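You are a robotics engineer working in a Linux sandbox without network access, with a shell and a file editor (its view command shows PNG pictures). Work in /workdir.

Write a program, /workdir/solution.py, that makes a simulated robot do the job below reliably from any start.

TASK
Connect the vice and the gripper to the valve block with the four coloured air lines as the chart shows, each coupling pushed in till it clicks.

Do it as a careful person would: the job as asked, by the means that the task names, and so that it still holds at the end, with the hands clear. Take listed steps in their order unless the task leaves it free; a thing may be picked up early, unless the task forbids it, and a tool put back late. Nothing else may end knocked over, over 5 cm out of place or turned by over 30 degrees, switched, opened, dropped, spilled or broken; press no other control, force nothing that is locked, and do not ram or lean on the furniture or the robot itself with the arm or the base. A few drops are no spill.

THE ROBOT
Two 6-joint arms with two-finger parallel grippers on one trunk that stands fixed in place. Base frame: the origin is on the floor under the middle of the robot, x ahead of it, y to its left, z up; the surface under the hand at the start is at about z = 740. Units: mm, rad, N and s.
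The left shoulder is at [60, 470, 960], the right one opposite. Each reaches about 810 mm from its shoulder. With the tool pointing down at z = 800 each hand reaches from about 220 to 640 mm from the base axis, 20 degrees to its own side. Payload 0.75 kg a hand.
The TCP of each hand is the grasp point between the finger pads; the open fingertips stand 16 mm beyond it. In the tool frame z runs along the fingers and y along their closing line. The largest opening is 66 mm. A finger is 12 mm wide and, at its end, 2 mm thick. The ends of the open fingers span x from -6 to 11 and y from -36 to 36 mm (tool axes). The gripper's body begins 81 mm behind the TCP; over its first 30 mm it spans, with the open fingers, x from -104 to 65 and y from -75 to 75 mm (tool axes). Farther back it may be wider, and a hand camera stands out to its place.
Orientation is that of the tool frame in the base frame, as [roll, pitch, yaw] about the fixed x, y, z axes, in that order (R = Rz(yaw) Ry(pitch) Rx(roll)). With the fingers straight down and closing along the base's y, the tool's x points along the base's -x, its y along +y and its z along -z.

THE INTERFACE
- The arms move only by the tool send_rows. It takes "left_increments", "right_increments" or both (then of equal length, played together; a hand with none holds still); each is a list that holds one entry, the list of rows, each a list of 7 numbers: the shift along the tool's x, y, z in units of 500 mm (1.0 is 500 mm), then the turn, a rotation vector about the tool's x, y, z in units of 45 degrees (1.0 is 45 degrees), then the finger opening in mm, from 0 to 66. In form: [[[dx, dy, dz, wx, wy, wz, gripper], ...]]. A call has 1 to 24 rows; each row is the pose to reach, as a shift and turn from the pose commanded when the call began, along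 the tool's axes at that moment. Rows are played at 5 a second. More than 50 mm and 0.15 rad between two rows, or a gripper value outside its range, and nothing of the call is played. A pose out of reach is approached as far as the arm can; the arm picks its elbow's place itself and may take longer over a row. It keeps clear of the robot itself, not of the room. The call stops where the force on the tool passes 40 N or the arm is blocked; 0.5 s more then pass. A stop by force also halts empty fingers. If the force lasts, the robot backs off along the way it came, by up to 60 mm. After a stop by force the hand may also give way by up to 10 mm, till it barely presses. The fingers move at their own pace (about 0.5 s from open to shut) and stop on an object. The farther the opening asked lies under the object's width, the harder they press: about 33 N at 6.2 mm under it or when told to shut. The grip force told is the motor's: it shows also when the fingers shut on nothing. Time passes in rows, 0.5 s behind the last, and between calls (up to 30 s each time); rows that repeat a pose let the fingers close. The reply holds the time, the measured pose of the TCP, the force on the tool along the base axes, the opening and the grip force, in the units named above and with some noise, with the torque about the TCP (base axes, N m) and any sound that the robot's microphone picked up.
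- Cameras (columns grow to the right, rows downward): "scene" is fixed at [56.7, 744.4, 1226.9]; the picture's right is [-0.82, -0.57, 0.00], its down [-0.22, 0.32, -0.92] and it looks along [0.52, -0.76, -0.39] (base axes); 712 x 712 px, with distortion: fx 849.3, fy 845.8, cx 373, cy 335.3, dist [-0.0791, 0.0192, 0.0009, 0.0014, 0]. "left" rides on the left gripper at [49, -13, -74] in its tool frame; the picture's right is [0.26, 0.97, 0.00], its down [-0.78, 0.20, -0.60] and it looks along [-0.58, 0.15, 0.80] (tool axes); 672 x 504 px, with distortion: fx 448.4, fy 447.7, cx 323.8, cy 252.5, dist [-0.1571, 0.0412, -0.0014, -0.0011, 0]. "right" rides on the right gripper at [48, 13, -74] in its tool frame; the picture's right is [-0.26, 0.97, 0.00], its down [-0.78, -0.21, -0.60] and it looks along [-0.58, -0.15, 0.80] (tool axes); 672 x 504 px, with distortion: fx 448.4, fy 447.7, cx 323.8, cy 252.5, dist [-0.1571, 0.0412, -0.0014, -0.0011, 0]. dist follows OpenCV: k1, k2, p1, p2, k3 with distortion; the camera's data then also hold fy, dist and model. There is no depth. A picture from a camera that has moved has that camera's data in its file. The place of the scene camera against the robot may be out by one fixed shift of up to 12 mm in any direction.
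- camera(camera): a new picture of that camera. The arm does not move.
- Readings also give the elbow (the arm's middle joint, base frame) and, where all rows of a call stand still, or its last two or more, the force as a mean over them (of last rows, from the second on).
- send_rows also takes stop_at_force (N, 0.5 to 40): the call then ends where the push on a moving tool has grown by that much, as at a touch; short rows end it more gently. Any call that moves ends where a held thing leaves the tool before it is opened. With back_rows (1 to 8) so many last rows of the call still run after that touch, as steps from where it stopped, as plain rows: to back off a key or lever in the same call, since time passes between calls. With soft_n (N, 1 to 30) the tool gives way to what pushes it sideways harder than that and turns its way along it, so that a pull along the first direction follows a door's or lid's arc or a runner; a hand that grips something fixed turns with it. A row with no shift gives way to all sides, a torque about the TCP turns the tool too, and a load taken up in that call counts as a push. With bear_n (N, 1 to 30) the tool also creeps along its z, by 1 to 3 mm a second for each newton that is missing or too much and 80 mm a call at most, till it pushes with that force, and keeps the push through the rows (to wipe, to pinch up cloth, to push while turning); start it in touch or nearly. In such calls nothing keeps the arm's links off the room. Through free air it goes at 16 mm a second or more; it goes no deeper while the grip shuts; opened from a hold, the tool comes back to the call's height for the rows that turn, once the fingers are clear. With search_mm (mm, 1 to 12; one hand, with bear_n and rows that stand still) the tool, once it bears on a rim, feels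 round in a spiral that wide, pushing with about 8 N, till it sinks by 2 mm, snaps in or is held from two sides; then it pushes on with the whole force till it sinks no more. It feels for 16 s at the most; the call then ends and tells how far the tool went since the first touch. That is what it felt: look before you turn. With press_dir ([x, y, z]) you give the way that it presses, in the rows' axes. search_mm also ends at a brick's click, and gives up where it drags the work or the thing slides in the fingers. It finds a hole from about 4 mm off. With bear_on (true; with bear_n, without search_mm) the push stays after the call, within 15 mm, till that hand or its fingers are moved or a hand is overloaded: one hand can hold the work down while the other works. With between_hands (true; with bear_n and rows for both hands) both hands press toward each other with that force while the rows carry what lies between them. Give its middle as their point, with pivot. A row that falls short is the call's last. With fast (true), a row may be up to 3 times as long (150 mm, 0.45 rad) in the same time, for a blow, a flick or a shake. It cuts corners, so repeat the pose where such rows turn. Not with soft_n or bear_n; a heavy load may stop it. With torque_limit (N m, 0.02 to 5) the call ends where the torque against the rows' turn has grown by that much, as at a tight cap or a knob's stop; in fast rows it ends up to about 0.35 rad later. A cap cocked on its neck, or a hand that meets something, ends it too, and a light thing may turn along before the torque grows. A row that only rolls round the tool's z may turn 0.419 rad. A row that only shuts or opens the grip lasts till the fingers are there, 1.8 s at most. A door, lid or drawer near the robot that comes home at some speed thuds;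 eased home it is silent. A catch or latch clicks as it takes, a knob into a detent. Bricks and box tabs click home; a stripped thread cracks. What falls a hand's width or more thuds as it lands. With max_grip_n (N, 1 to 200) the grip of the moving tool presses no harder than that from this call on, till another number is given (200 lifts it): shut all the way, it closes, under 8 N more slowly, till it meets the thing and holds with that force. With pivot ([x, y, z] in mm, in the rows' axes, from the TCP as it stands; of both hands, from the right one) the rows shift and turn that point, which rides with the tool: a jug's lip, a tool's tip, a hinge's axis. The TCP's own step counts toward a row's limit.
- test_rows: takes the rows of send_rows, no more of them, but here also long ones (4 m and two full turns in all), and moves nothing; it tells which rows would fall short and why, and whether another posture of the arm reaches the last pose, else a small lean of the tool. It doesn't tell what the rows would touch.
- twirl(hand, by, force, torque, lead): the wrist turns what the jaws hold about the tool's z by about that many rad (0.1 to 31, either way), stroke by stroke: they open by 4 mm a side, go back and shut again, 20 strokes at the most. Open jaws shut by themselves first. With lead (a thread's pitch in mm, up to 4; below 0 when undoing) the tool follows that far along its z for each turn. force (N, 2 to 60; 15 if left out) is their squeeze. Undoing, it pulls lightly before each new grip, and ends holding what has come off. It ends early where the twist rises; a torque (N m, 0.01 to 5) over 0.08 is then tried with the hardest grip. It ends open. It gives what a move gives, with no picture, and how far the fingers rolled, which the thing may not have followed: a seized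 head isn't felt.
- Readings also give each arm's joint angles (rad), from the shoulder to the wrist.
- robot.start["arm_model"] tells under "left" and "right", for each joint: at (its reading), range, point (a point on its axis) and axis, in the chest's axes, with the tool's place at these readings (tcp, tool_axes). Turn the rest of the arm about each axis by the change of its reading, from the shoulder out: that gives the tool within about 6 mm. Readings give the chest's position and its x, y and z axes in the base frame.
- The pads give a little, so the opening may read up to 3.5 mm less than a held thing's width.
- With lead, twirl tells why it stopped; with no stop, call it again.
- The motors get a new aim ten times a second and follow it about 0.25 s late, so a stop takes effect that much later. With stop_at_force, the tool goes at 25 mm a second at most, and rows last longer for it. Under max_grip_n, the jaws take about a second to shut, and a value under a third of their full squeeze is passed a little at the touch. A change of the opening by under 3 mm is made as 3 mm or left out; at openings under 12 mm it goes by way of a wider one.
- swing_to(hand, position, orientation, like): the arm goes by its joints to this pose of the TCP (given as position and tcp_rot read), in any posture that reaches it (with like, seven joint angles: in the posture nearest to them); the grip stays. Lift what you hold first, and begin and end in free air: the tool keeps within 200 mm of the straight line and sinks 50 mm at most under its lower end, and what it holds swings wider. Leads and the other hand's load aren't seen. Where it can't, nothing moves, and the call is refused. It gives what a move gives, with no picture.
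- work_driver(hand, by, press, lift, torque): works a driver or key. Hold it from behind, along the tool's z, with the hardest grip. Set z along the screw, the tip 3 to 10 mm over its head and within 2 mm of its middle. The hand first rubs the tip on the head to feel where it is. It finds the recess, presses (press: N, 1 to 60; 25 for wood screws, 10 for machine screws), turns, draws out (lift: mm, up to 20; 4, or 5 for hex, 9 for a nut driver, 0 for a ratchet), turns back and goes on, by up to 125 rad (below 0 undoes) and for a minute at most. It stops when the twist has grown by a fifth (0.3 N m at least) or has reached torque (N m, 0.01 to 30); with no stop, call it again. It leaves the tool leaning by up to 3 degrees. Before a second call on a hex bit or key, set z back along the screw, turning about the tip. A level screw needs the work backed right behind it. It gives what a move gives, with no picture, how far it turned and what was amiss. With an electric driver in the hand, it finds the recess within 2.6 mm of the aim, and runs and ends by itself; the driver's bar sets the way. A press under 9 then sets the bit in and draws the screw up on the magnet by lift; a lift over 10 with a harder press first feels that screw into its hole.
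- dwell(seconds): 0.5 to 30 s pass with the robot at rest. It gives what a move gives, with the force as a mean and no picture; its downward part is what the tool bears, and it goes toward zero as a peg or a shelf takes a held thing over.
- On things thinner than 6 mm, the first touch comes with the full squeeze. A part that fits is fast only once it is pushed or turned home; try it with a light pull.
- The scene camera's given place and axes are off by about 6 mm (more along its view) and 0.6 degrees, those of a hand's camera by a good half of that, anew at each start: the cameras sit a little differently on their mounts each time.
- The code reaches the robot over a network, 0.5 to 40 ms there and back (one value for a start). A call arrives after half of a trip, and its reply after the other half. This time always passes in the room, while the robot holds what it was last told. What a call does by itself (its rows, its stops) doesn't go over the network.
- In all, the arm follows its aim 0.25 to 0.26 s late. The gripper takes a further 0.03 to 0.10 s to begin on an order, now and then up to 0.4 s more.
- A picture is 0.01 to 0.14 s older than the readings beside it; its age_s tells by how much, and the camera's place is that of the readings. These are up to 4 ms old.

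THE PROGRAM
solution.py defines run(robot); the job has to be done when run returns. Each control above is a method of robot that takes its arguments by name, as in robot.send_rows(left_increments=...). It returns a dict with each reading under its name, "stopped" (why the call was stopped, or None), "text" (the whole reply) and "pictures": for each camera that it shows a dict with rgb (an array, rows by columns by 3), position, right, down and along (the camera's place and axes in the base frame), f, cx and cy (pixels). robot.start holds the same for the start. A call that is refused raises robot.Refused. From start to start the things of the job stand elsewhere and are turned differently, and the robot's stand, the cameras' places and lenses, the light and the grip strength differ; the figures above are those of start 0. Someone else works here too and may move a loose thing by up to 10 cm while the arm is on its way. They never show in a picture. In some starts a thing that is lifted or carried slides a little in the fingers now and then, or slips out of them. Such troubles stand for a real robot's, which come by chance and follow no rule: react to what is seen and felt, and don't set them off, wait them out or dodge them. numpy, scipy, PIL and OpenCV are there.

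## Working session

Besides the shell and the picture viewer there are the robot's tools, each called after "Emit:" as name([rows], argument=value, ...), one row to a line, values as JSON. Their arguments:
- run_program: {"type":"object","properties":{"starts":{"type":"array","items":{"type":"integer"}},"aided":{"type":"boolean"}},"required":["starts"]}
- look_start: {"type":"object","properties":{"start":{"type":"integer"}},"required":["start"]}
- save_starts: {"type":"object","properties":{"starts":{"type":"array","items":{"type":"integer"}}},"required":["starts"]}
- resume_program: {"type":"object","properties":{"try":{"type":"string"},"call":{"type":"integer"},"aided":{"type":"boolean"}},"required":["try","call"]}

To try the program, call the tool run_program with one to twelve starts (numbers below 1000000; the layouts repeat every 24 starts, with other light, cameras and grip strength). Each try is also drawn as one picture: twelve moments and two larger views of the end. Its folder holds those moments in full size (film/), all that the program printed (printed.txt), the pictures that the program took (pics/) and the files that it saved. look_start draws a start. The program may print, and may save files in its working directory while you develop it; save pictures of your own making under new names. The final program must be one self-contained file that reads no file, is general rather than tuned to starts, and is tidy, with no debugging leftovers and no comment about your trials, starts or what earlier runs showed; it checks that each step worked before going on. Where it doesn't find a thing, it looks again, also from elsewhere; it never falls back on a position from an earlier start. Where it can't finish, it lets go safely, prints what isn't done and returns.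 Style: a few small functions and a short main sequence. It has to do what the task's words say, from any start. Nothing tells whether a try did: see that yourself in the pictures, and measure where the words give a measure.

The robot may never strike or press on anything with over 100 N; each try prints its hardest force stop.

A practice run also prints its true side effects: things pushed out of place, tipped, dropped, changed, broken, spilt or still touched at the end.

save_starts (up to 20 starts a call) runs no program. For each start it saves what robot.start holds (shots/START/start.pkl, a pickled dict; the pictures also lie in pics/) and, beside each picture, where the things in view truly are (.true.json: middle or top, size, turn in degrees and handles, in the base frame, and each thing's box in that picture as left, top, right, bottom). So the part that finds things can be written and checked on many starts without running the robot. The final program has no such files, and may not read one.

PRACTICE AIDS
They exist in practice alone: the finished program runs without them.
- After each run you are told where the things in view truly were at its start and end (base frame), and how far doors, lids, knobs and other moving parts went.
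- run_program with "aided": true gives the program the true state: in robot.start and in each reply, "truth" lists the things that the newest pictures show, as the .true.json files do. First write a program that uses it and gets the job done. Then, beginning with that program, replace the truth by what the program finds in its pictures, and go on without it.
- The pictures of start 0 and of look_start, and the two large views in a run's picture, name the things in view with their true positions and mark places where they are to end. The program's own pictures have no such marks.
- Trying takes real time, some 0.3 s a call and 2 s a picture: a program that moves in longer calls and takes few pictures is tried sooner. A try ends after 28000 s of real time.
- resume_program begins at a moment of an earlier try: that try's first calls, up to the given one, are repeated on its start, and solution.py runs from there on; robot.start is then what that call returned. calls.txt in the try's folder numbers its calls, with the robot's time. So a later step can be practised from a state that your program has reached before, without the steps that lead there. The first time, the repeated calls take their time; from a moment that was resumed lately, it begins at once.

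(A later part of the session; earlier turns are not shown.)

View /workdir/v/hands.png

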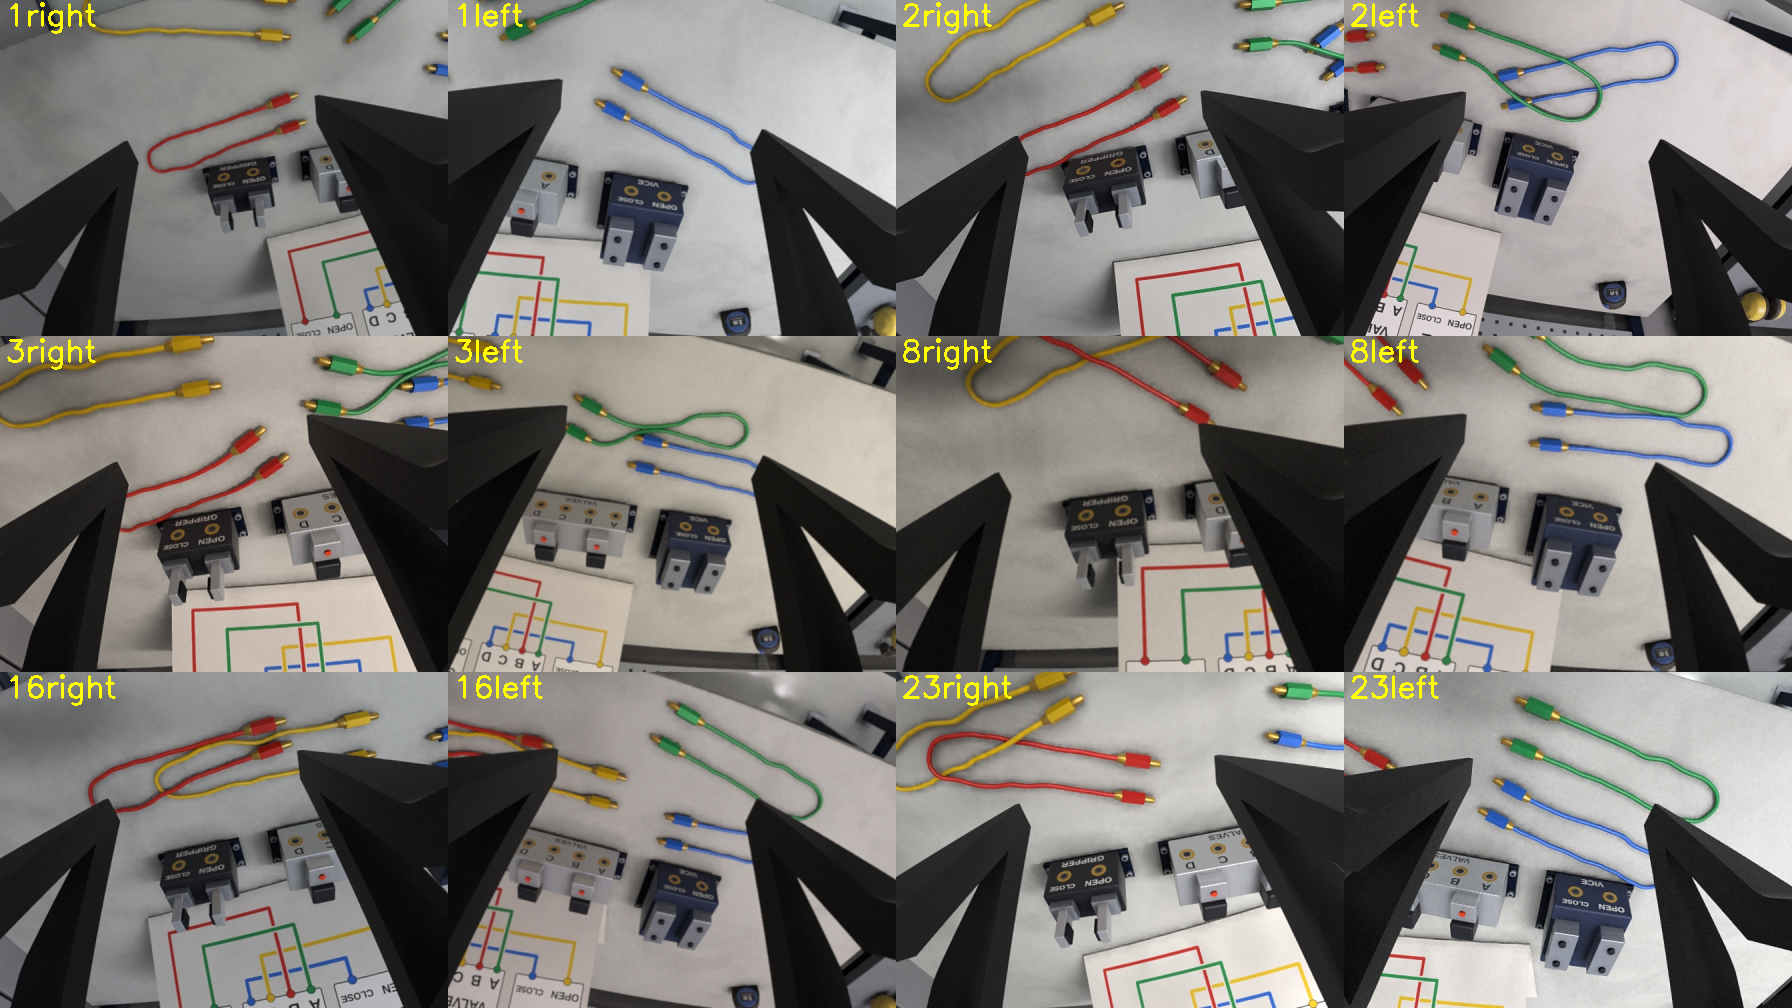

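```bash
cd /workdir; python3 -c "
import cv2,numpy as np
import json,pickle
for s in range(24):
    d=pickle.load(open(f'shots/{s}/start.pkl','rb'))
    T={}
    for c in ['scene','left','right']:
        for t in json.load(open(f'shots/{s}/pics/000_{c}.true.json'))['things']:
            T[(t['name'],tuple(t['centre']))]=t
    print(s,' '.join(f'{k[0][0]}({k[1][0]:.0f},{k[1][1]:.0f},{k[1][2]:.0f})' for k in sorted(T) if 'coupling' in k[0]), [k for k in T if 'coupling' not in k[0] and 'line' not in k[0]], d['chest position'][2], np.round(d['pictures']['left']['f']),d['pictures']['left']['rgb'].shape[:2],d['left_position'][2],d['right_position'][2])
"
```

```text
0 b(417,100,747) b(465,90,747) g(325,190,747) g(368,169,747) r(467,-72,747) r(489,-79,747) y(312,-61,747) y(356,-39,747) [] 959.9 448.0 (504, 672) 1099.3 996.1
1 b(399,146,747) b(445,131,747) g(326,-19,747) g(367,7,747) r(449,-113,747) r(496,-104,747) y(306,-101,747) y(352,-114,747) [] 960.1 448.0 (504, 672) 1036.1 1092.0
2 b(401,166,747) b(443,190,747) g(344,81,747) g(392,76,747) r(404,-60,747) r(449,-44,747) y(270,-107,747) y(318,-98,747) [] 960.1 448.0 (504, 672) 1112.0 1035.4
3 b(421,96,747) b(469,92,747) g(383,4,747) g(427,-15,747) r(448,-107,747) r(491,-84,747) y(327,-143,747) y(375,-147,747) [] 960.1 448.0 (504, 672) 1076.1 995.6
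4 b(415,219,747) b(454,190,747) g(284,221,747) g(328,241,747) r(421,29,747) r(469,27,747) y(266,25,747) y(312,38,747) [] 960.0 448.0 (504, 672) 1073.6 1059.4
5 b(424,173,747) b(463,145,747) g(306,110,747) g(353,118,747) r(397,-33,747) r(445,-36,747) y(384,-175,747) y(431,-170,747) [] 960.1 448.0 (504, 672) 1068.1 1098.8
6 b(416,38,747) b(458,59,747) g(326,91,747) g(361,110,747) r(412,-83,747) r(456,-66,747) y(299,-146,747) y(347,-143,747) [] 960.2 448.0 (504, 672) 1058.4 1085.9
7 b(362,203,747) b(408,192,747) g(266,258,747) g(310,237,747) r(411,-29,747) r(454,-9,747) y(405,108,747) y(453,112,747) [] 959.8 448.0 (504, 672) 1064.0 994.2
8 b(422,231,747) b(470,236,747) g(333,183,747) g(376,162,747) r(409,59,747) r(449,25,748) y(298,27,748) y(349,38,748) [] 960.1 448.0 (504, 672) 1031.3 994.5
9 b(418,118,747) b(465,113,747) g(303,146,747) r(377,11,747) r(425,6,747) y(274,-116,747) y(321,-110,747) [] 960.1 448.0 (504, 672) 1076.6 1081.2
10 b(393,213,747) b(441,205,747) g(268,257,747) g(314,271,747) r(396,-16,747) r(472,-7,747) y(395,105,747) y(445,85,748) [] 960.1 448.0 (504, 672) 1063.9 994.3
11 b(434,168,747) b(474,141,747) g(337,49,747) g(385,44,747) r(429,-33,747) r(471,-57,747) y(383,-163,748) y(432,-160,747) [] 960.1 448.0 (504, 672) 1035.6 1018.6
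12 b(364,88,747) b(411,78,747) g(240,150,747) g(288,155,747) r(330,5,747) r(378,4,747) y(197,-122,749) y(232,-118,747) [] 960.0 448.0 (504, 672) 1071.7 994.7
13 b(335,186,747) b(377,163,747) g(240,223,747) g(287,232,747) r(333,13,747) r(381,8,747) y(316,89,747) y(364,80,747) [] 960.0 448.0 (504, 672) 1111.3 1034.5
14 b(306,92,747) b(354,88,747) g(215,8,747) g(259,-10,747) r(360,-96,747) r(405,-114,747) y(204,-142,747) y(252,-139,747) [] 960.0 448.0 (504, 672) 1054.2 1062.4
15 b(423,72,747) b(467,52,747) g(401,-31,747) g(449,-30,747) r(429,-130,747) r(471,-108,747) y(302,-75,747) y(349,-85,747) [] 960.1 448.0 (504, 672) 1038.2 1045.4
16 b(455,158,747) b(503,159,747) g(302,114,747) g(349,104,747) r(395,-71,747) r(426,-68,747) y(413,37,747) y(462,35,747) [] 960.0 448.0 (504, 672) 1061.9 1017.7
17 b(462,89,747) b(505,109,747) g(303,119,747) g(350,132,747) r(385,-23,747) r(425,-50,747) y(309,-155,747) y(357,-155,747) [] 959.7 448.0 (504, 672) 1038.7 1019.2
18 b(421,69,747) b(469,74,747) g(259,96,747) g(307,97,747) r(381,-69,747) r(429,-70,747) y(266,-5,747) y(314,-5,747) [] 960.1 448.0 (504, 672) 1088.4 1083.5
19 b(418,132,747) b(454,135,749) g(262,71,747) g(309,72,747) r(348,-77,748) r(393,-68,748) y(378,33,747) y(425,28,747) [] 960.1 448.0 (504, 672) 1068.1 1062.9
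20 b(412,44,748) b(475,82,748) g(306,33,748) g(354,13,747) r(447,-65,747) r(495,-60,747) y(318,-84,747) y(366,-78,747) [] 960.0 448.0 (504, 672) 1043.1 1040.6
21 b(374,157,747) b(421,161,747) g(304,49,747) g(351,59,747) r(370,-89,747) r(413,-109,747) y(256,-30,747) y(303,-42,747) [] 960.0 448.0 (504, 672) 1114.8 1069.2
22 b(428,17,748) b(461,41,748) g(284,-24,747) g(329,-41,747) r(421,-92,747) r(468,-100,747) y(302,-152,747) [] 960.0 448.0 (504, 672) 994.6 1029.9
23 b(431,73,747) b(476,56,747) g(332,90,747) g(379,79,747) r(423,-97,747) r(469,-111,747) y(315,-162,747) y(347,-163,748) [] 959.9 448.0 (504, 672) 995.6 995.4
```

Emit:
look_start(start=3)

```text
t: 0.0
left_position: [275.1, 88.8, 1076.1]
left_tcp_rot: [3.128, -0.009, 3.138]
left_force: [-0.2, 0.6, 0.2]
left_ft_torque: [-0.01, 0.01, -0.02]
left_width: 66.0
left_grasp_force: 0.0
left_joint angles: [1.056, 0.295, 0.0, 1.121, 0.002, 1.742, 1.052]
left_elbow: [130.9, 343.9, 1230.0]
right_position: [332.9, -114.3, 995.6]
right_tcp_rot: [-3.13, -0.01, -3.137]
right_force: [-0.3, 0.0, 0.5]
right_ft_torque: [-0.01, -0.01, 0.01]
right_width: 66.0
right_grasp_force: 0.1
right_joint angles: [0.916, 0.328, 0.0, 1.34, 0.002, 1.489, 0.909]
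right_elbow: [153.1, -348.9, 1224.9]
chest position: [-0.1, -0.1, 960.1]
chest axes: [[1.0, 0.0, 0.0], [0.0, 1.0, 0.0], [0.0, 0.0, 1.0]]
pictures: runs/003_start3/pics/000_scene.png, runs/003_start3/pics/000_right.png, runs/003_start3/pics/000_left.png
```

```bash
mkdir -p /workdir/dev; cd /workdir; cat > dev/base.py <<'EOF'
import numpy as np, pickle, os, sys, time
from scipy.spatial.transform import Rotation as Rot
import cv2

def rot(axis, deg):
    return Rot.from_euler(axis, deg, degrees=True).as_matrix()

def tool_R(head, pitch, roll=0):
    return rot('z', head) @ rot('x', roll) @ rot('y', -pitch) @ np.diag([-1., 1, -1])

class Arm:
    def __init__(s, robot, side):
        s.r, s.side = robot, side
        s.read(robot.start)
        s.grip = 66
    def read(s, rep):
        s.rep = rep
        s.p = np.array(rep[s.side + '_position'], float)
        s.R = Rot.from_euler('xyz', rep[s.side + '_tcp_rot']).as_matrix()
    def rows(s, p, R, grip, step=30, astep=0.12):
        d = s.R.T @ (np.array(p) - s.p)
        w = Rot.from_matrix(s.R.T @ R).as_rotvec()
        n = max(1, int(np.ceil(max(np.linalg.norm(d) / step, np.linalg.norm(w) / astep))))
        return [[*(d * k / n / 500), *(w * k / n / (np.pi / 4)), grip] for k in range(1, n + 1)]
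    def go(s, p, R, grip=None, **kw):
        if grip is not None: s.grip = grip
        while True:
            rows = s.rows(p, R, s.grip)
            rep = s.r.send_rows(**{s.side + '_increments': [[list(map(float, r)) for r in rows[:24]]]}, **kw)
            s.read(rep)
            if len(rows) <= 24 or rep['stopped']: break
        print(s.side, 'go', np.round(p, 1), 'err', np.round(s.p - p, 1), np.round(np.degrees(Rot.from_matrix(s.R @ R.T).as_rotvec()), 1), rep['stopped'], rep[s.side + '_force'], rep[s.side+'_joint angles'], 't', rep['t'])
        return rep
LOG = []
def snap(robot, cam, tag=''):
    rep = robot.camera(camera=cam)
    LOG.append((tag, cam, rep))
    return rep
def dump():
    pickle.dump(LOG, open('log.pkl', 'wb'))
EOF
cat dev/base.py > solution.py; cat >> solution.py <<'EOF'

def run(robot):
    print(os.getcwd(), os.path.exists('/workdir/dev/base.py'), sys.version)
    print([m for m in dir(robot) if not m.startswith('_')])
    L, Rr = Arm(robot, 'left'), Arm(robot, 'right')
    rep = L.go([300, 330, 1000], tool_R(0, 0))
    print(rep['text'], rep.keys(), rep['pictures'].keys())
    for p, h, pi, ro in [([400, -100, 950], 0, 0, 0), ([420, -20, 900], 0, 15, 0), ([450, 20, 860], 10, 25, 10), ([470, -100, 830], 0, 30, 10), ([480, -20, 810], 0, 30, 20), ([490, 20, 800], 0, 30, 20), ([470, -180, 830], 30, 25, 0), ([300, -330, 1000], 0, 0, 0)]:
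        Rr.go(p, tool_R(h, pi, ro))
        rep = snap(robot, 'right')
    print(rep['text'], rep.keys(), rep['pictures'].keys())
    for p, h, pi, ro in [([400, 100, 950], 0, 0, 0), ([420, 100, 900], 0, 15, 0), ([450, 20, 860], -10, 25, -10), ([470, 180, 830], 0, 30, -10), ([480, 70, 810], 0, 30, -20), ([490, 200, 800], 0, 30, 0), ([470, 280, 830], -30, 25, 0), ([300, 330, 1000], 0, 0, 0)]:
        L.go(p, tool_R(h, pi, ro))
        snap(robot, 'left')
    snap(robot, 'scene')
    dump()
EOF
```

```text
(no output)
```

Emit:
run_program(starts=[0], aided=true)

```text
start 0: the program ran to its end; ended at 27 s after 34 calls; force stops 0; side effects: none; picture: runs/004_start0/film.png
truly, at the start (base frame, mm): blue air line middle [469.0, 235.0, 744.0]; blue coupling middle [417.0, 100.0, 747.0], turned 53.0 degrees; blue coupling middle [465.0, 90.0, 747.0], turned 92.0 degrees; yellow air line middle [363.0, -189.0, 744.0]; yellow coupling middle [312.0, -61.0, 747.0], turned 19.0 degrees; yellow coupling middle [356.0, -39.0, 747.0], turned 98.0 degrees; red air line middle [424.0, -206.0, 746.0]; red coupling middle [467.0, -72.0, 747.0], turned 161.0 degrees; red coupling middle [489.0, -79.0, 747.0], turned 154.0 degrees; green air line middle [409.0, 307.0, 744.0]; green coupling middle [325.0, 190.0, 747.0], turned 82.0 degrees; green coupling middle [368.0, 169.0, 747.0], turned 51.0 degrees
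truly, at the end (base frame, mm): blue air line middle [469.0, 235.0, 744.0]; blue coupling middle [417.0, 100.0, 747.0], turned 53.0 degrees; blue coupling middle [465.0, 90.0, 747.0], turned 92.0 degrees; yellow air line middle [363.0, -189.0, 744.0]; yellow coupling middle [312.0, -61.0, 747.0], turned 19.0 degrees; yellow coupling middle [356.0, -39.0, 747.0], turned 98.0 degrees; red air line middle [424.0, -206.0, 746.0]; red coupling middle [467.0, -72.0, 747.0], turned 161.0 degrees; red coupling middle [489.0, -79.0, 747.0], turned 154.0 degrees; green air line middle [409.0, 307.0, 744.0]; green coupling middle [325.0, 190.0, 747.0], turned 82.0 degrees; green coupling middle [368.0, 169.0, 747.0], turned 51.0 degrees
ht_ft_torque', 'right_width', 'right_grasp_force', 'right_joint angles', 'right_elbow', "left joints allow a turn about the tool's z of", 'chest position', 'chest axes', 'truth', 'pictures']) dict_keys([])
right go [ 400 -100  950] err [-0.6 -1.2  1.2] [ 0.1  0.3 -0.2] None [-6.8, -8.4, -2.8] [0.826, 0.534, 0.0, 1.159, 0.005, 1.45, 0.827] t 3.3
right go [420 -20 900] err [-1.7  0.2  1.3] [-0.3  0.4  0.3] None [-7.0, -9.7, -0.5] [0.972, 0.756, 0.0, 0.958, -0.22, 1.29, 1.012] t 4.6
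right go [450  20 860] err [4.  1.7 6.5] [ 0.7 -0.6 -0.8] None [0.5, 0.9, 3.1] [0.956, 0.798, 0.0, 1.054, -0.253, 0.86, 0.958] t 5.8
right go [ 470 -100  830] err [ -0.2  -1.3 -18.1] [-1.3  0.7  0.3] None [6.9, 7.9, -4.6] [0.831, 0.632, 0.0, 1.595, -0.569, 0.525, 1.306] t 7.3
right go [480 -20 810] err [-0.7 -3.2 13.1] [ 0.3 -0.6  0.1] None [-5.6, -6.4, 2.6] [0.881, 0.735, 0.0, 1.391, -0.468, 0.456, 1.335] t 8.4
right go [490  20 800] err [-0.3  2.6 -1. ] [0.4 0.1 0.3] None [-7.2, -8.0, 1.4] [0.918, 0.92, 0.0, 1.11, -0.405, 0.559, 1.293] t 9.4
right go [ 470 -180  830] err [ 1.2  2.1 -6.7] [0.  0.5 0. ] None [6.7, 4.8, -5.2] [0.634, 0.483, 0.0, 1.787, -0.098, 0.445, 0.19] t 11.3
right go [ 300 -330 1000] err [-3.5  1.6  1.1] [ 0.3 -0.6  0. ] None [4.1, 3.2, -0.3] [0.541, -0.26, 0.0, 2.049, 0.0, 1.342, 0.539] t 13.9
taken dict_keys(['stopped', 'text', 'taken', 'truth', 'pictures']) dict_keys(['right'])
left go [400 100 950] err [-1.9  2.8 -0.7] [ 0.  -0.  -0.4] None [-7.2, 7.7, -2.5] [0.827, 0.525, 0.0, 1.18, 0.0, 1.436, 0.82] t 16.2
left go [420 100 900] err [ 0.3 -2.9 -4.2] [0.2 0.7 0.1] None [6.4, -6.7, -1.1] [0.876, 0.531, 0.0, 1.379, -0.218, 1.084, 0.965] t 17.4
left go [450  20 860] err [-0.5  4.4  5.9] [ 0.4 -0.3  0.5] None [-5.5, 8.7, 0.7] [0.913, 0.661, 0.0, 1.309, -0.264, 0.752, 0.937] t 18.7
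left go [470 180 830] err [ 3.2 -2.4 -9.2] [ 0.1  0.3 -0.3] None [6.0, -6.3, -3.8] [0.695, 0.482, 0.0, 1.848, -0.599, 0.361, 1.251] t 20.5
left go [480  70 810] err [0.4 0.9 9.9] [-0.4 -0.8 -0.1] None [-5.2, 5.0, 2.3] [0.817, 0.644, 0.0, 1.587, -0.518, 0.337, 1.349] t 21.8
left go [490 200 800] err [  0.3  -4.  -10.2] [-0.6  0.7  0.1] None [6.8, -5.6, -5.6] [0.686, 0.592, 0.0, 1.759, -0.716, 0.48, 1.283] t 23.4
left go [470 280 830] err [ 0.5 -1.9  2.6] [ 0.2 -0.2 -0.1] None [7.8, -2.7, -4.1] [0.419, 0.335, 0.0, 2.012, 0.117, 0.361, -0.209] t 25.0
left go [ 300  330 1000] err [-3.6  4.7 -0.6] [ 0.1 -0.  -0.2] None [0.7, -0.2, -4.9] [0.52, -0.26, 0.0, 2.054, 0.0, 1.351, 0.515] t 27.4
```

```bash
cd /workdir; ls runs/004_start0 runs/004_start0/pics | head -70; head -c 2500 runs/004_start0/printed.txt; head -5 runs/004_start0/calls.txt | cut -c1-300
cat > dev/sheet.py <<'EOF'
import cv2, numpy as np, sys
def sheet(files, out, cols=4, scale=0.66, flip=True):
    ims=[]
    for f in files:
        im = cv2.imread(f) if isinstance(f,str) else f
        if flip and im.shape[0]!=im.shape[1]: im=im[::-1,::-1]
        im=cv2.resize(im,(int(672*scale),int(504*scale)),interpolation=cv2.INTER_AREA).copy()
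        if isinstance(f,str): cv2.putText(im,f.split('/')[-1][:-4],(5,18),0,0.6,(0,255,255),1)
        ims.append(im)
    while len(ims)%cols: ims.append(ims[0]*0)
    cv2.imwrite(out,np.vstack([np.hstack(ims[i:i+cols]) for i in range(0,len(ims),cols)]))
if __name__=='__main__':
    sheet(sys.argv[4:], sys.argv[1], int(sys.argv[2]), float(sys.argv[3]))
EOF
python3 dev/sheet.py v/a.png 4 0.7 $(ls runs/004_start0/pics/*.png | grep -v 000_ | grep -v scene)
```

```text
runs/004_start0:
calls.txt
film
film.png
log.pkl
pics
printed.txt
solution.py

runs/004_start0/pics:
000_left.json
000_left.png
000_right.json
000_right.png
000_scene.json
000_scene.png
003_right.json
003_right.png
005_right.json
005_right.png
008_right.json
008_right.png
010_right.json
010_right.png
012_right.json
012_right.png
014_right.json
014_right.png
017_right.json
017_right.png
019_right.json
019_right.png
021_left.json
021_left.png
024_left.json
024_left.png
026_left.json
026_left.png
028_left.json
028_left.png
030_left.json
030_left.png
033_left.json
033_left.png
035_left.json
035_left.png
037_left.json
037_left.png
038_scene.json
038_scene.png
/workdir/runs/004_start0 True 3.13.15 (main, Aug  5 2026, 12:25:43) [GCC 15.3.0]
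['Refused', 'start']
left go [ 300  330 1000] err [ 0.  -1.7  1.1] [0.1 0.2 0. ] None [5.9, -3.3, 1.5] [0.534, -0.239, 0.0, 2.028, 0.0, 1.358, 0.532] t 1.9
t: 1.9
left_position: [300.0, 328.3, 1001.1]
left_tcp_rot: [3.14, -0.004, -3.141]
left_force: [5.9, -3.3, 1.5]
left_ft_torque: [0.11, 0.15, 0.0]
left_width: 66.0
left_grasp_force: 0.0
left_joint angles: [0.534, -0.239, 0.0, 2.028, 0.0, 1.358, 0.532]
left_elbow: [49.0, 476.9, 1266.0]
right_position: [321.2, -143.7, 996.0]
right_tcp_rot: [-3.131, -0.012, -3.138]
right_force: [1.4, 0.9, 1.5]
right_ft_torque: [-0.07, -0.02, -0.01]
right_width: 66.0
right_grasp_force: 0.0
right_joint angles: [0.894, 0.223, 0.0, 1.494, 0.003, 1.442, 0.888]
right_elbow: [137.9, -373.0, 1239.0]
left joints allow a turn about the tool's z of: [3.491, -2.443]
chest position: [0.0, -0.0, 959.9]
chest axes: [[1.0, 0.0, 0.0], [0.0, 1.0, 0.0], [0.0, 0.0, 1.0]] dict_keys(['stopped', 'text', 't', 'left_position', 'left_tcp_rot', 'left_force', 'left_ft_torque', 'left_width', 'left_grasp_force', 'left_joint angles', 'left_elbow', 'right_position', 'right_tcp_rot', 'right_force', 'right_ft_torque', 'right_width', 'right_grasp_force', 'right_joint angles', 'right_elbow', "left joints allow a turn about the tool's z of", 'chest position', 'chest axes', 'truth', 'pictures']) dict_keys([])
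right go [ 400 -100  950] err [-0.6 -1.2  1.2] [ 0.1  0.3 -0.2] None [-6.8, -8.4, -2.8] [0.826, 0.534, 0.0, 1.159, 0.005, 1.45, 0.827] t 3.3
right go [420 -20 900] err [-1.7  0.2  1.3] [-0.3  0.4  0.3] None [-7.0, -9.7, -0.5] [0.972, 0.756, 0.0, 0.958, -0.22, 1.29, 1.012] t 4.6
right go [450  20 860] err [4.  1.7 6.5] [ 0.7 -0.6 -0.8] None [0.5, 0.9, 3.1] [0.956, 0.798, 0.0, 1.054, -0.253, 0.86, 0.958] t 5.8
right go [ 470 -100  830] err [ -0.2  -1.3 -18.1] [-1.3  0.7  0.3] None [6.9, 7.9, -4.6] [0.831, 0.632, 0.0, 1.595, -0.569, 0.525, 1.306] t 7.3
right go [480 -20 810] err [-0.7 -3.2 13.1] [ 0.3 -0.6  0.1] None [-5.6, -6.4, 2.6] [0.881, 0.735, 0.0, 1.391, -0.468, 0.456, 1.335] t 8.4
right go [490  20 800] err [-0.3  2.6 -1. ] [0.4 0.1 0.3] None [-7.2, -8.0, 1.4] [0.918, 0.92, 0.0, 1.11, -0.405, 0.559, 1.293] t 9.4
right go [ 470 -180  830] err [ 1.2  2.1 -6.7] [0.  0.5 0. ] None [6.7, 4.8, -5.2] [0.634, 0.483, 0.0, 1.787, -0.098, 0.445, 0.19] t 11.3
right go [ 300 -330 1000] err [-3.5  1.6  1.1] [ 0.3 -0.6  0. ] None [4.1, 3.2, -0.3] [0.541, -0.26, 0.0, 2.049, 0.0, 1.342, 0.1 1.9 s send_rows
2 3.3 s send_rows
3 3.3 s camera
4 4.6 s send_rows
5 4.6 s camera
```

View /workdir/v/a.png

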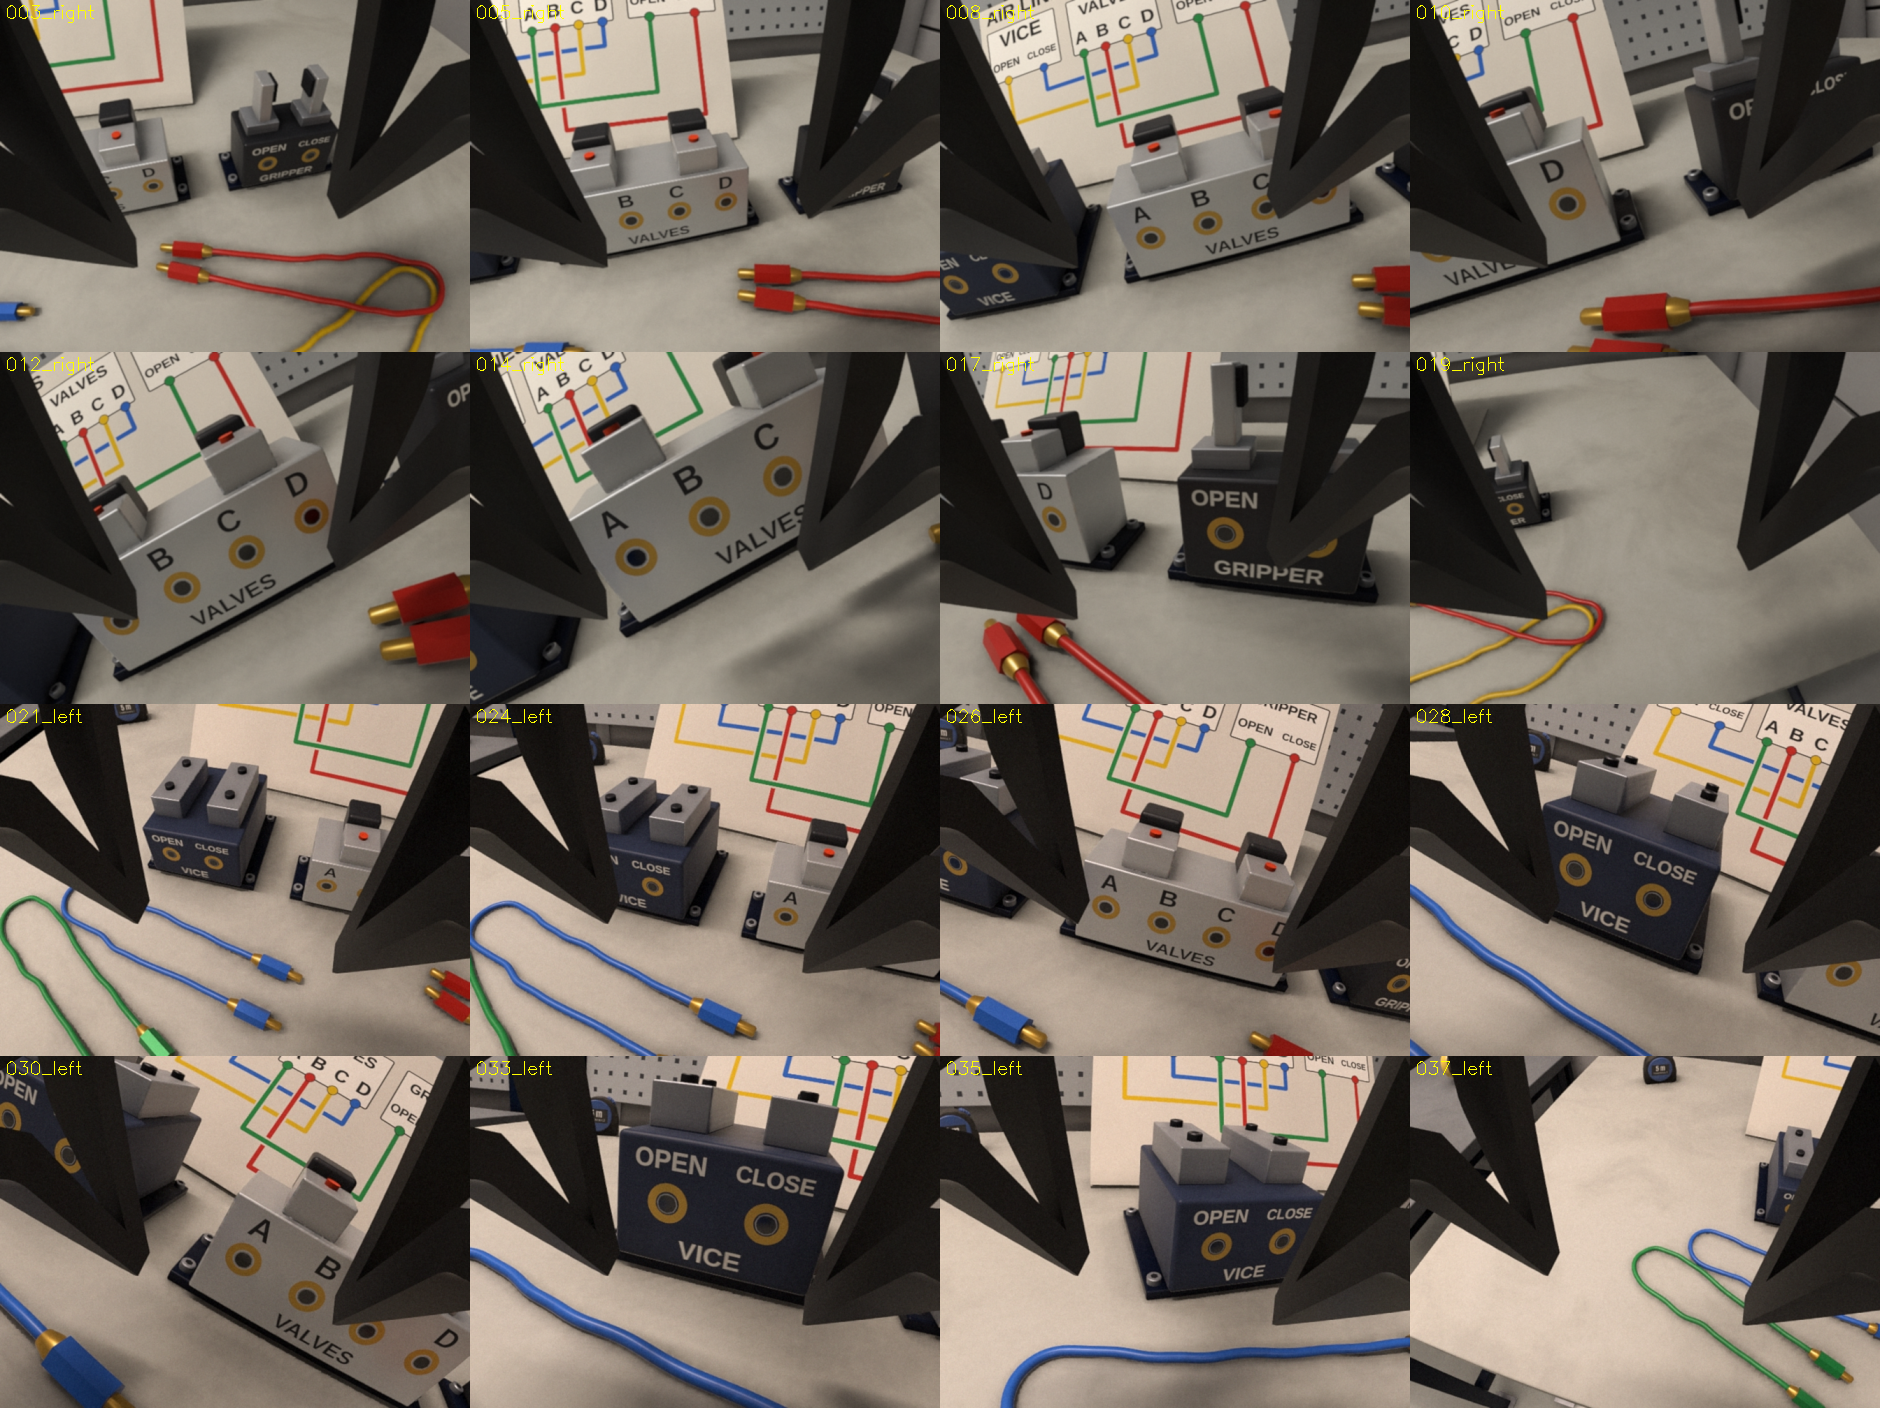

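```bash
cd /workdir; python3 -c "
import cv2,numpy as np
a=cv2.imread('runs/004_start0/pics/033_left.png')[::-1,::-1][80:380,190:560]
b=cv2.imread('runs/004_start0/pics/014_right.png')[::-1,::-1][80:380,150:520]
c=cv2.imread('runs/004_start0/pics/010_right.png')[::-1,::-1][204:504,150:520]
d=cv2.imread('runs/004_start0/pics/026_left.png')[::-1,::-1][204:504,0:370]
im=np.vstack([np.hstack([a,b]),np.hstack([c,d])])
cv2.imwrite('v/a.png',cv2.resize(im,None,fx=2,fy=2,interpolation=cv2.INTER_CUBIC))
"; python3 -c "
import pickle
L=pickle.load(open('/workdir/runs/004_start0/log.pkl','rb'))
r=L[3][2]; print(r['taken'], r['text']); print(r['truth']); print({k:v for k,v in r['pictures']['right'].items() if k!='rgb'})"
```

```text
 taken
[{'name': 'blue air line', 'centre': [469.0, 235.0, 744.0], 'corners': [[422.0, 122.0, 747.0], [469.0, 113.0, 747.0], [513.0, 328.0, 743.0], [472.0, 339.0, 743.0]], 'top_z': 747.0}, {'name': 'blue coupling', 'centre': [417.0, 100.0, 747.0], 'size': [15.0, 17.0, 50.0], 'yaw': 53.0, 'tilt': 90, 'foot_top_z': [740.0, 755.0]}, {'name': 'blue coupling', 'centre': [465.0, 90.0, 747.0], 'size': [15.0, 17.0, 50.0], 'yaw': 92.0, 'tilt': 90, 'foot_top_z': [740.0, 755.0]}, {'name': 'yellow air line', 'centre': [363.0, -189.0, 744.0], 'corners': [[315.0, -84.0, 747.0], [380.0, -293.0, 743.0], [409.0, -288.0, 743.0], [359.0, -62.0, 747.0]], 'top_z': 747.0}, {'name': 'yellow coupling', 'centre': [312.0, -61.0, 747.0], 'size': [15.0, 17.0, 50.0], 'yaw': 19.0, 'tilt': 90, 'foot_top_z': [740.0, 755.0]}, {'name': 'yellow coupling', 'centre': [356.0, -39.0, 747.0], 'size': [15.0, 17.0, 50.0], 'yaw': 98.0, 'tilt': 90, 'foot_top_z': [740.0, 755.0]}, {'name': 'red air line', 'centre': [424.0, -206.0, 746.0], 'corners': [[371.0, -289.0, 749.0], [401.0, -307.0, 745.0],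 [481.0, -101.0, 747.0], [457.0, -92.0, 747.0]], 'top_z': 750.0}, {'name': 'red coupling', 'centre': [467.0, -72.0, 747.0], 'size': [15.0, 17.0, 50.0], 'yaw': 161.0, 'tilt': 90, 'foot_top_z': [740.0, 755.0]}, {'name': 'red coupling', 'centre': [489.0, -79.0, 747.0], 'size': [15.0, 17.0, 50.0], 'yaw': 154.0, 'tilt': 90, 'foot_top_z': [740.0, 755.0]}, {'name': 'green air line', 'centre': [409.0, 307.0, 744.0], 'corners': [[335.0, 211.0, 747.0], [378.0, 189.0, 747.0], [470.0, 385.0, 743.0], [434.0, 404.0, 743.0]], 'top_z': 747.0}, {'name': 'green coupling', 'centre': [325.0, 190.0, 747.0], 'size': [15.0, 17.0, 50.0], 'yaw': 82.0, 'tilt': 90, 'foot_top_z': [740.0, 755.0]}, {'name': 'green coupling', 'centre': [368.0, 169.0, 747.0], 'size': [15.0, 17.0, 50.0], 'yaw': 51.0, 'tilt': 90, 'foot_top_z': [740.0, 755.0]}, {'name': 'air line chart', 'centre': [824.0, 77.0, 873.0], 'size': [420.0, 193.0, 265.0], 'yaw': -96.0, 'tilt': 0, 'foot_top_z': [740.0, 1005.0]}]
{'position': array([390.2, -95.2, 854.6]), 'right': array([0.2185, 0.9375, 0.2709]), 'down': array([ 0.3857, -0.3379,  0.8585]), 'along': array([ 0.8964, -0.0831, -0.4354]), 'f': 448.4, 'cx': 323.8, 'cy': 252.5, 'fy': 447.7, 'dist': array([-0.1571,  0.0412, -0.0014, -0.0011,  0.    ]), 'model': 'radial', 'age_s': 0.026}
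```

View /workdir/v/a.png

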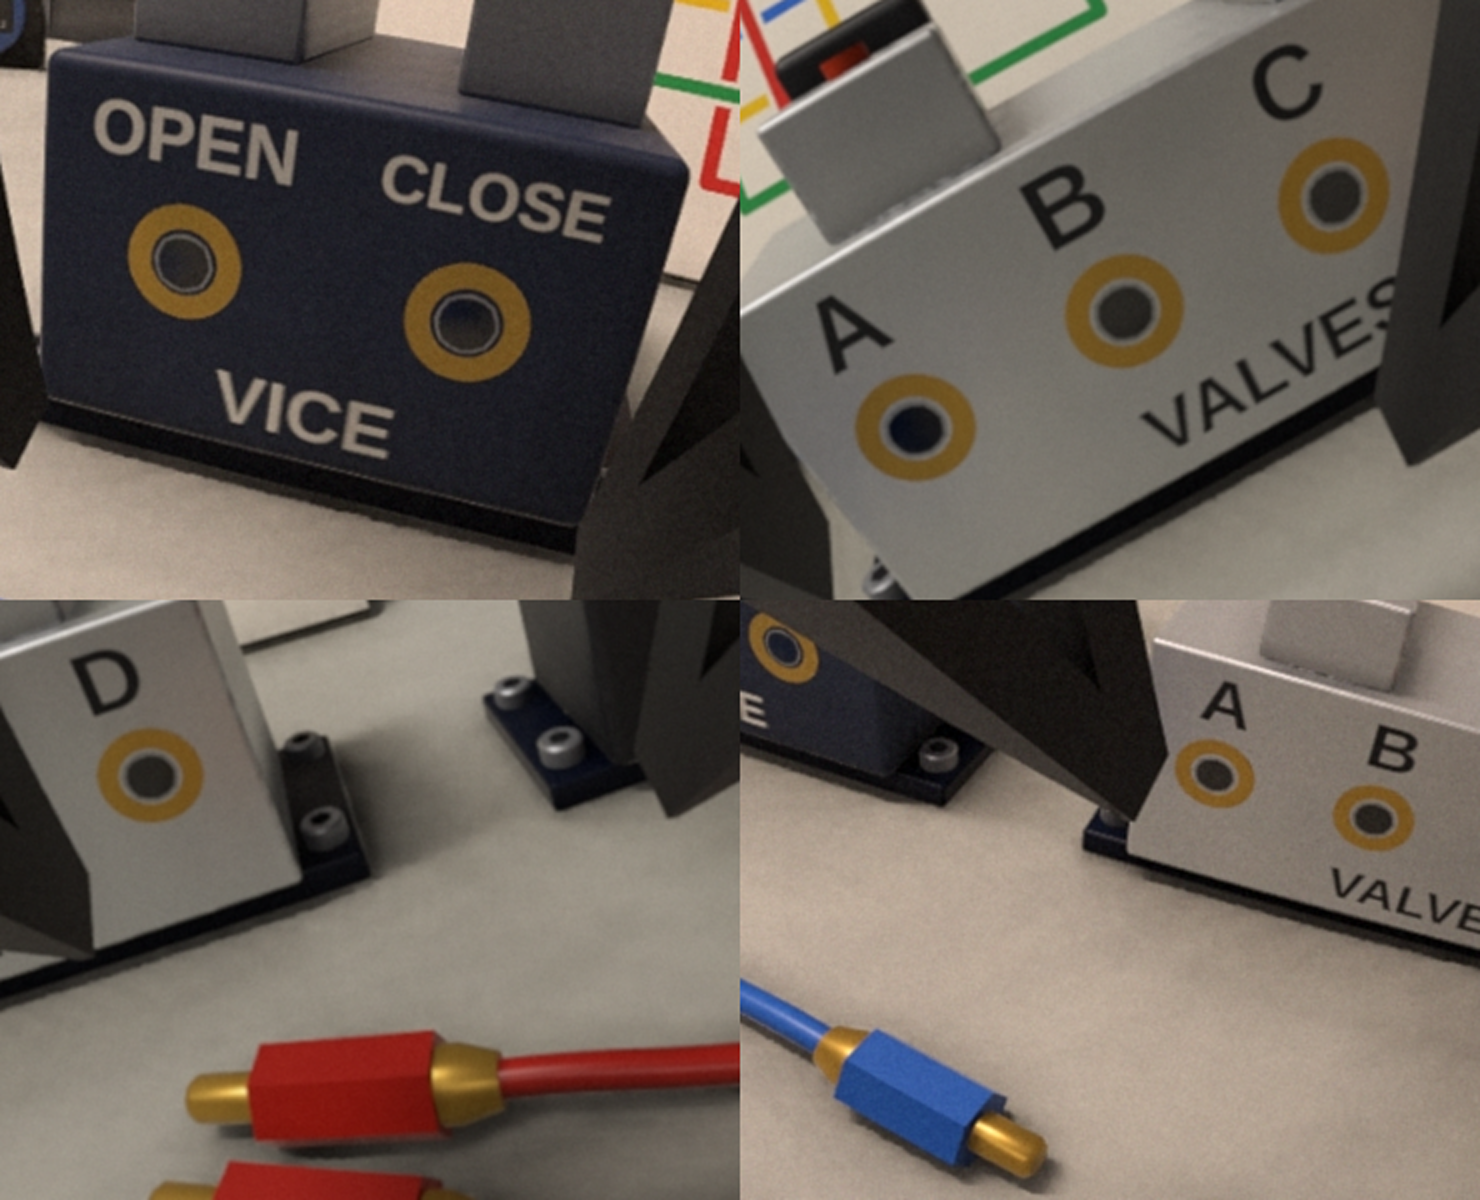

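```bash
cd /workdir; cat > dev/vis0.py <<'EOF'
import numpy as np, cv2, pickle
from scipy.spatial.transform import Rotation as Rot
from scipy import ndimage as ndi
class Shot:
    def __init__(s, pic):
        s.rgb = pic['rgb']
        s.K = np.array([[pic['f'],0,pic['cx']],[0,pic.get('fy',pic['f']),pic['cy']],[0,0,1.]])
        s.dist = np.array(pic.get('dist',[0]*5),float)
        s.p = np.array(pic['position'],float)
        s.R = Rot.from_matrix(np.array([pic['right'],pic['down'],pic['along']]).T).as_matrix()
    def px(s, Pc):
        x,y = Pc[...,0]/Pc[...,2], Pc[...,1]/Pc[...,2]
        k1,k2,p1,p2,k3 = s.dist; r2=x*x+y*y; g=1+r2*(k1+r2*(k2+r2*k3))
        return np.stack([s.K[0,0]*(x*g+2*p1*x*y+p2*(r2+2*x*x))+s.K[0,2], s.K[1,1]*(y*g+p1*(r2+2*y*y)+2*p2*x*y)+s.K[1,2]],-1)
    def ray(s, uv):
        n=cv2.undistortPointsIter(np.asarray(uv,float).reshape(-1,1,2),s.K,s.dist,None,None,(3,30,1e-9)).reshape(-1,2)
        return np.c_[n,np.ones(len(n))]
def balanced(rgb):
    f=rgb.astype(np.float32)
    mx,mn=f.max(2),f.min(2)
    m=(mx>70)&(mx<250)&((mx-mn)<0.3*mx)
    w=np.median(f[m]/f[m].mean(1,keepdims=True),0)
    return f/w
def rings(sh):
    f=cv2.GaussianBlur(balanced(sh.rgb),(0,0),0.8)
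    gold=((f[...,0]+f[...,1])/2-f[...,2])/(f.max(2)+15)
    hsv=cv2.cvtColor(f/255,cv2.COLOR_RGB2HSV)
    m=((hsv[...,0]>28)&(hsv[...,0]<62)&(gold>0.3)).astype(np.uint8)
    cs,h=cv2.findContours(m,cv2.RETR_CCOMP,cv2.CHAIN_APPROX_NONE)
    out=[]
    yel=(f[...,0]+f[...,1])/2-f[...,2]
    for c,hh in zip(cs,h[0] if h is not None else []):
        if hh[3]>=0 or hh[2]<0 or len(c)<25: continue
        e=cv2.fitEllipse(c); A=np.pi*e[1][0]*e[1][1]/4
        if abs(cv2.contourArea(c)/A-1)>0.05: continue
        t=np.linspace(0,2*np.pi,48,endpoint=False); a=np.radians(e[2])
        d=np.c_[np.cos(t)*e[1][0]/2,np.sin(t)*e[1][1]/2]@np.array([[np.cos(a),np.sin(a)],[-np.sin(a),np.cos(a)]])
        n=d/np.linalg.norm(d,axis=1,keepdims=True); ss=np.arange(-3,4.01,0.25)
        P=(e[0]+d)[:,None]+n[:,None]*ss[None,:,None]
        v=ndi.map_coordinates(yel,[P[...,1],P[...,0]],order=3)
        g=-np.gradient(v,axis=1); g=np.maximum(g-0.4*g.max(1,keepdims=True),0)
        o=(g*ss).sum(1)/g.sum(1)
        pts=e[0]+d+n*o[:,None]
        e2=cv2.fitEllipse(pts.astype(np.float32))
        if np.std(o)<0.9: out.append((np.array(e2[0]),e2[1],pts))
    return out
EOF
cat > dev/t1.py <<'EOF'
import sys; sys.path.insert(0,'dev')
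from vis0 import *
L=pickle.load(open('runs/004_start0/log.pkl','rb'))
for i,(tag,cam,rep) in enumerate(L[:-1]):
    sh=Shot(rep['pictures'][cam])
    for c,ax,pts in rings(sh):
        r=sh.ray(pts); cc=sh.ray(c)[0]; u=r/np.linalg.norm(r,axis=1,keepdims=True); cu=cc/np.linalg.norm(cc)
        ang=np.arccos(u@cu); a=np.sort(ang)[-4:].mean()
        P=sh.p+sh.R@cu*(9/np.tan(a))
        print(i,cam,np.round(c),np.round(ax,1),np.round(P),round(9/np.tan(a)))
EOF
python3 dev/t1.py
```

```text
0 right [228. 281.] [17.1 27.5] [ 518. -199.  800.] 302
0 right [289. 269.] [18.3 28.2] [ 518. -156.  801.] 288
0 right [452. 237.] [18.9 29.2] [523. -51. 797.] 289
0 right [635.  58.] [13.3 28.3] [463. 108. 719.] 381
1 right [306. 215.] [24.3 32.8] [524. -49. 790.] 247
1 right [372. 201.] [25.2 33.8] [524. -12. 791.] 242
1 right [441. 188.] [25.6 34.7] [523.  25. 793.] 242
2 right [289. 184.] [33.6 42. ] [529.  23. 791.] 195
2 right [370. 163.] [32.3 41.3] [528.  60. 792.] 200
2 right [578. 112.] [25.9 39.4] [523. 161. 798.] 237
2 right [649.  96.] [22.9 37.9] [523. 204. 799.] 266
3 right [446. 212.] [46.5 52.6] [531. -64. 788.] 159
4 right [226. 268.] [45.5 52.6] [532. -56. 789.] 156
4 right [319. 217.] [46.6 52.6] [533. -20. 789.] 154
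4 right [411. 166.] [44.7 52.4] [533.  16. 790.] 158
5 right [225. 326.] [53.2 59.8] [532. -16. 787.] 139
5 right [329. 268.] [55.5 59.9] [533.  21. 787.] 135
5 right [434. 210.] [53.1 59.8] [533.  57. 789.] 139
6 right [508. 264.] [27.7 42. ] [533. -72. 792.] 205
6 right [263. 244.] [45.  53.1] [ 528. -179.  792.] 153
7 right [521. 279.] [17.1 23.7] [ 501. -220.  818.] 374
8 left [426. 289.] [16.6 27. ] [522. 207. 800.] 307
8 left [366. 276.] [17.7 27.8] [521. 164. 800.] 292
8 left [204. 243.] [18.6 29. ] [524.  59. 797.] 289
9 left [410. 242.] [23.2 32.9] [523. 167. 794.] 248
9 left [220. 199.] [25.6 35.1] [525.  63. 792.] 238
10 left [434. 213.] [32.1 41. ] [530.  60. 790.] 202
10 left [355. 190.] [32.3 40.6] [530.  24. 789.] 200
10 left [276. 169.] [31.1 40.2] [529. -13. 789.] 205
10 left [ 15. 103.] [23.3 35.5] [ 526. -152.  791.] 269
11 left [435. 266.] [42.2 50.4] [529. 223. 787.] 164
11 left [323. 223.] [45.5 51.6] [530. 181. 787.] 157
12 left [323. 212.] [46.  52.7] [534.  66. 786.] 154
12 left [233. 159.] [44.2 52.6] [533.  30. 786.] 159
12 left [69. 65.] [35.9 50.4] [533. -43. 786.] 192
13 left [389. 293.] [53.3 60. ] [531. 226. 784.] 136
13 left [248. 262.] [58.9 63.2] [530. 183. 784.] 129
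14 left [182. 238.] [30.2 43.1] [531. 193. 791.] 195
14 left [276. 231.] [36.2 46.6] [531. 236. 791.] 174
```

```bash
cd /workdir; cat dev/base.py > solution.py; cat >> solution.py <<'EOF'

def show(rep, name, near):
    c = min([t for t in rep['truth'] if t['name']==name], key=lambda t: np.linalg.norm(np.array(t['centre'])-near))
    print('   truth', c['centre'], c['yaw'], c['tilt'], c['size'], c['foot_top_z'])
    return np.array(c['centre'])
def run(robot):
    L, Rr = Arm(robot, 'left'), Arm(robot, 'right')
    Rr.go([300, -330, 1000], tool_R(0, 0))
    for c, h, pitch, name in [([417,100,747],-103,15,'blue coupling'),([465,90,747],-100,0,'blue coupling'),([325,190,747],-115,30,'green coupling')]:
        c = np.array(c, float)
        R = tool_R(h, pitch)
        p = c - R[:,2]*10
        L.go(p+[0,0,100], R, 36); snap(robot,'left','above')
        L.go(p+[0,0,40], R); L.go(p+[0,0,40], R); snap(robot,'left','near')
        L.go(p+[0,0,15], R); L.go(p+[0,0,15], R); snap(robot,'left','near')
        for k in range(6):
            rep = L.go(np.r_[p[:2], L.p[2]-4], R)
            print('   z', L.p[2], rep['left_force'])
            if rep['left_force'][2] > 6: break
        snap(robot,'left','down')
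        rep = robot.send_rows(left_increments=[[[0,0,0,0,0,0,0]]]); L.read(rep); L.grip=0
        print(rep['left_width'], rep['left_grasp_force'], L.p)
        show(snap(robot,'left','shut'), name, c)
        rep = L.go(p+[0,0,50], R); print(rep['left_width'], rep['left_grasp_force'])
        show(snap(robot,'left','lifted'), name, c)
        snap(robot,'scene','lifted')
        L.go(p+[0,0,10], R); L.go(p+[0,0,4], R)
        rep = robot.send_rows(left_increments=[[[0,0,0,0,0,0,30]]]); L.read(rep); L.grip=30
        L.go(p+[0,0,100], R)
    dump()
EOF
```

```text
(no output)
```

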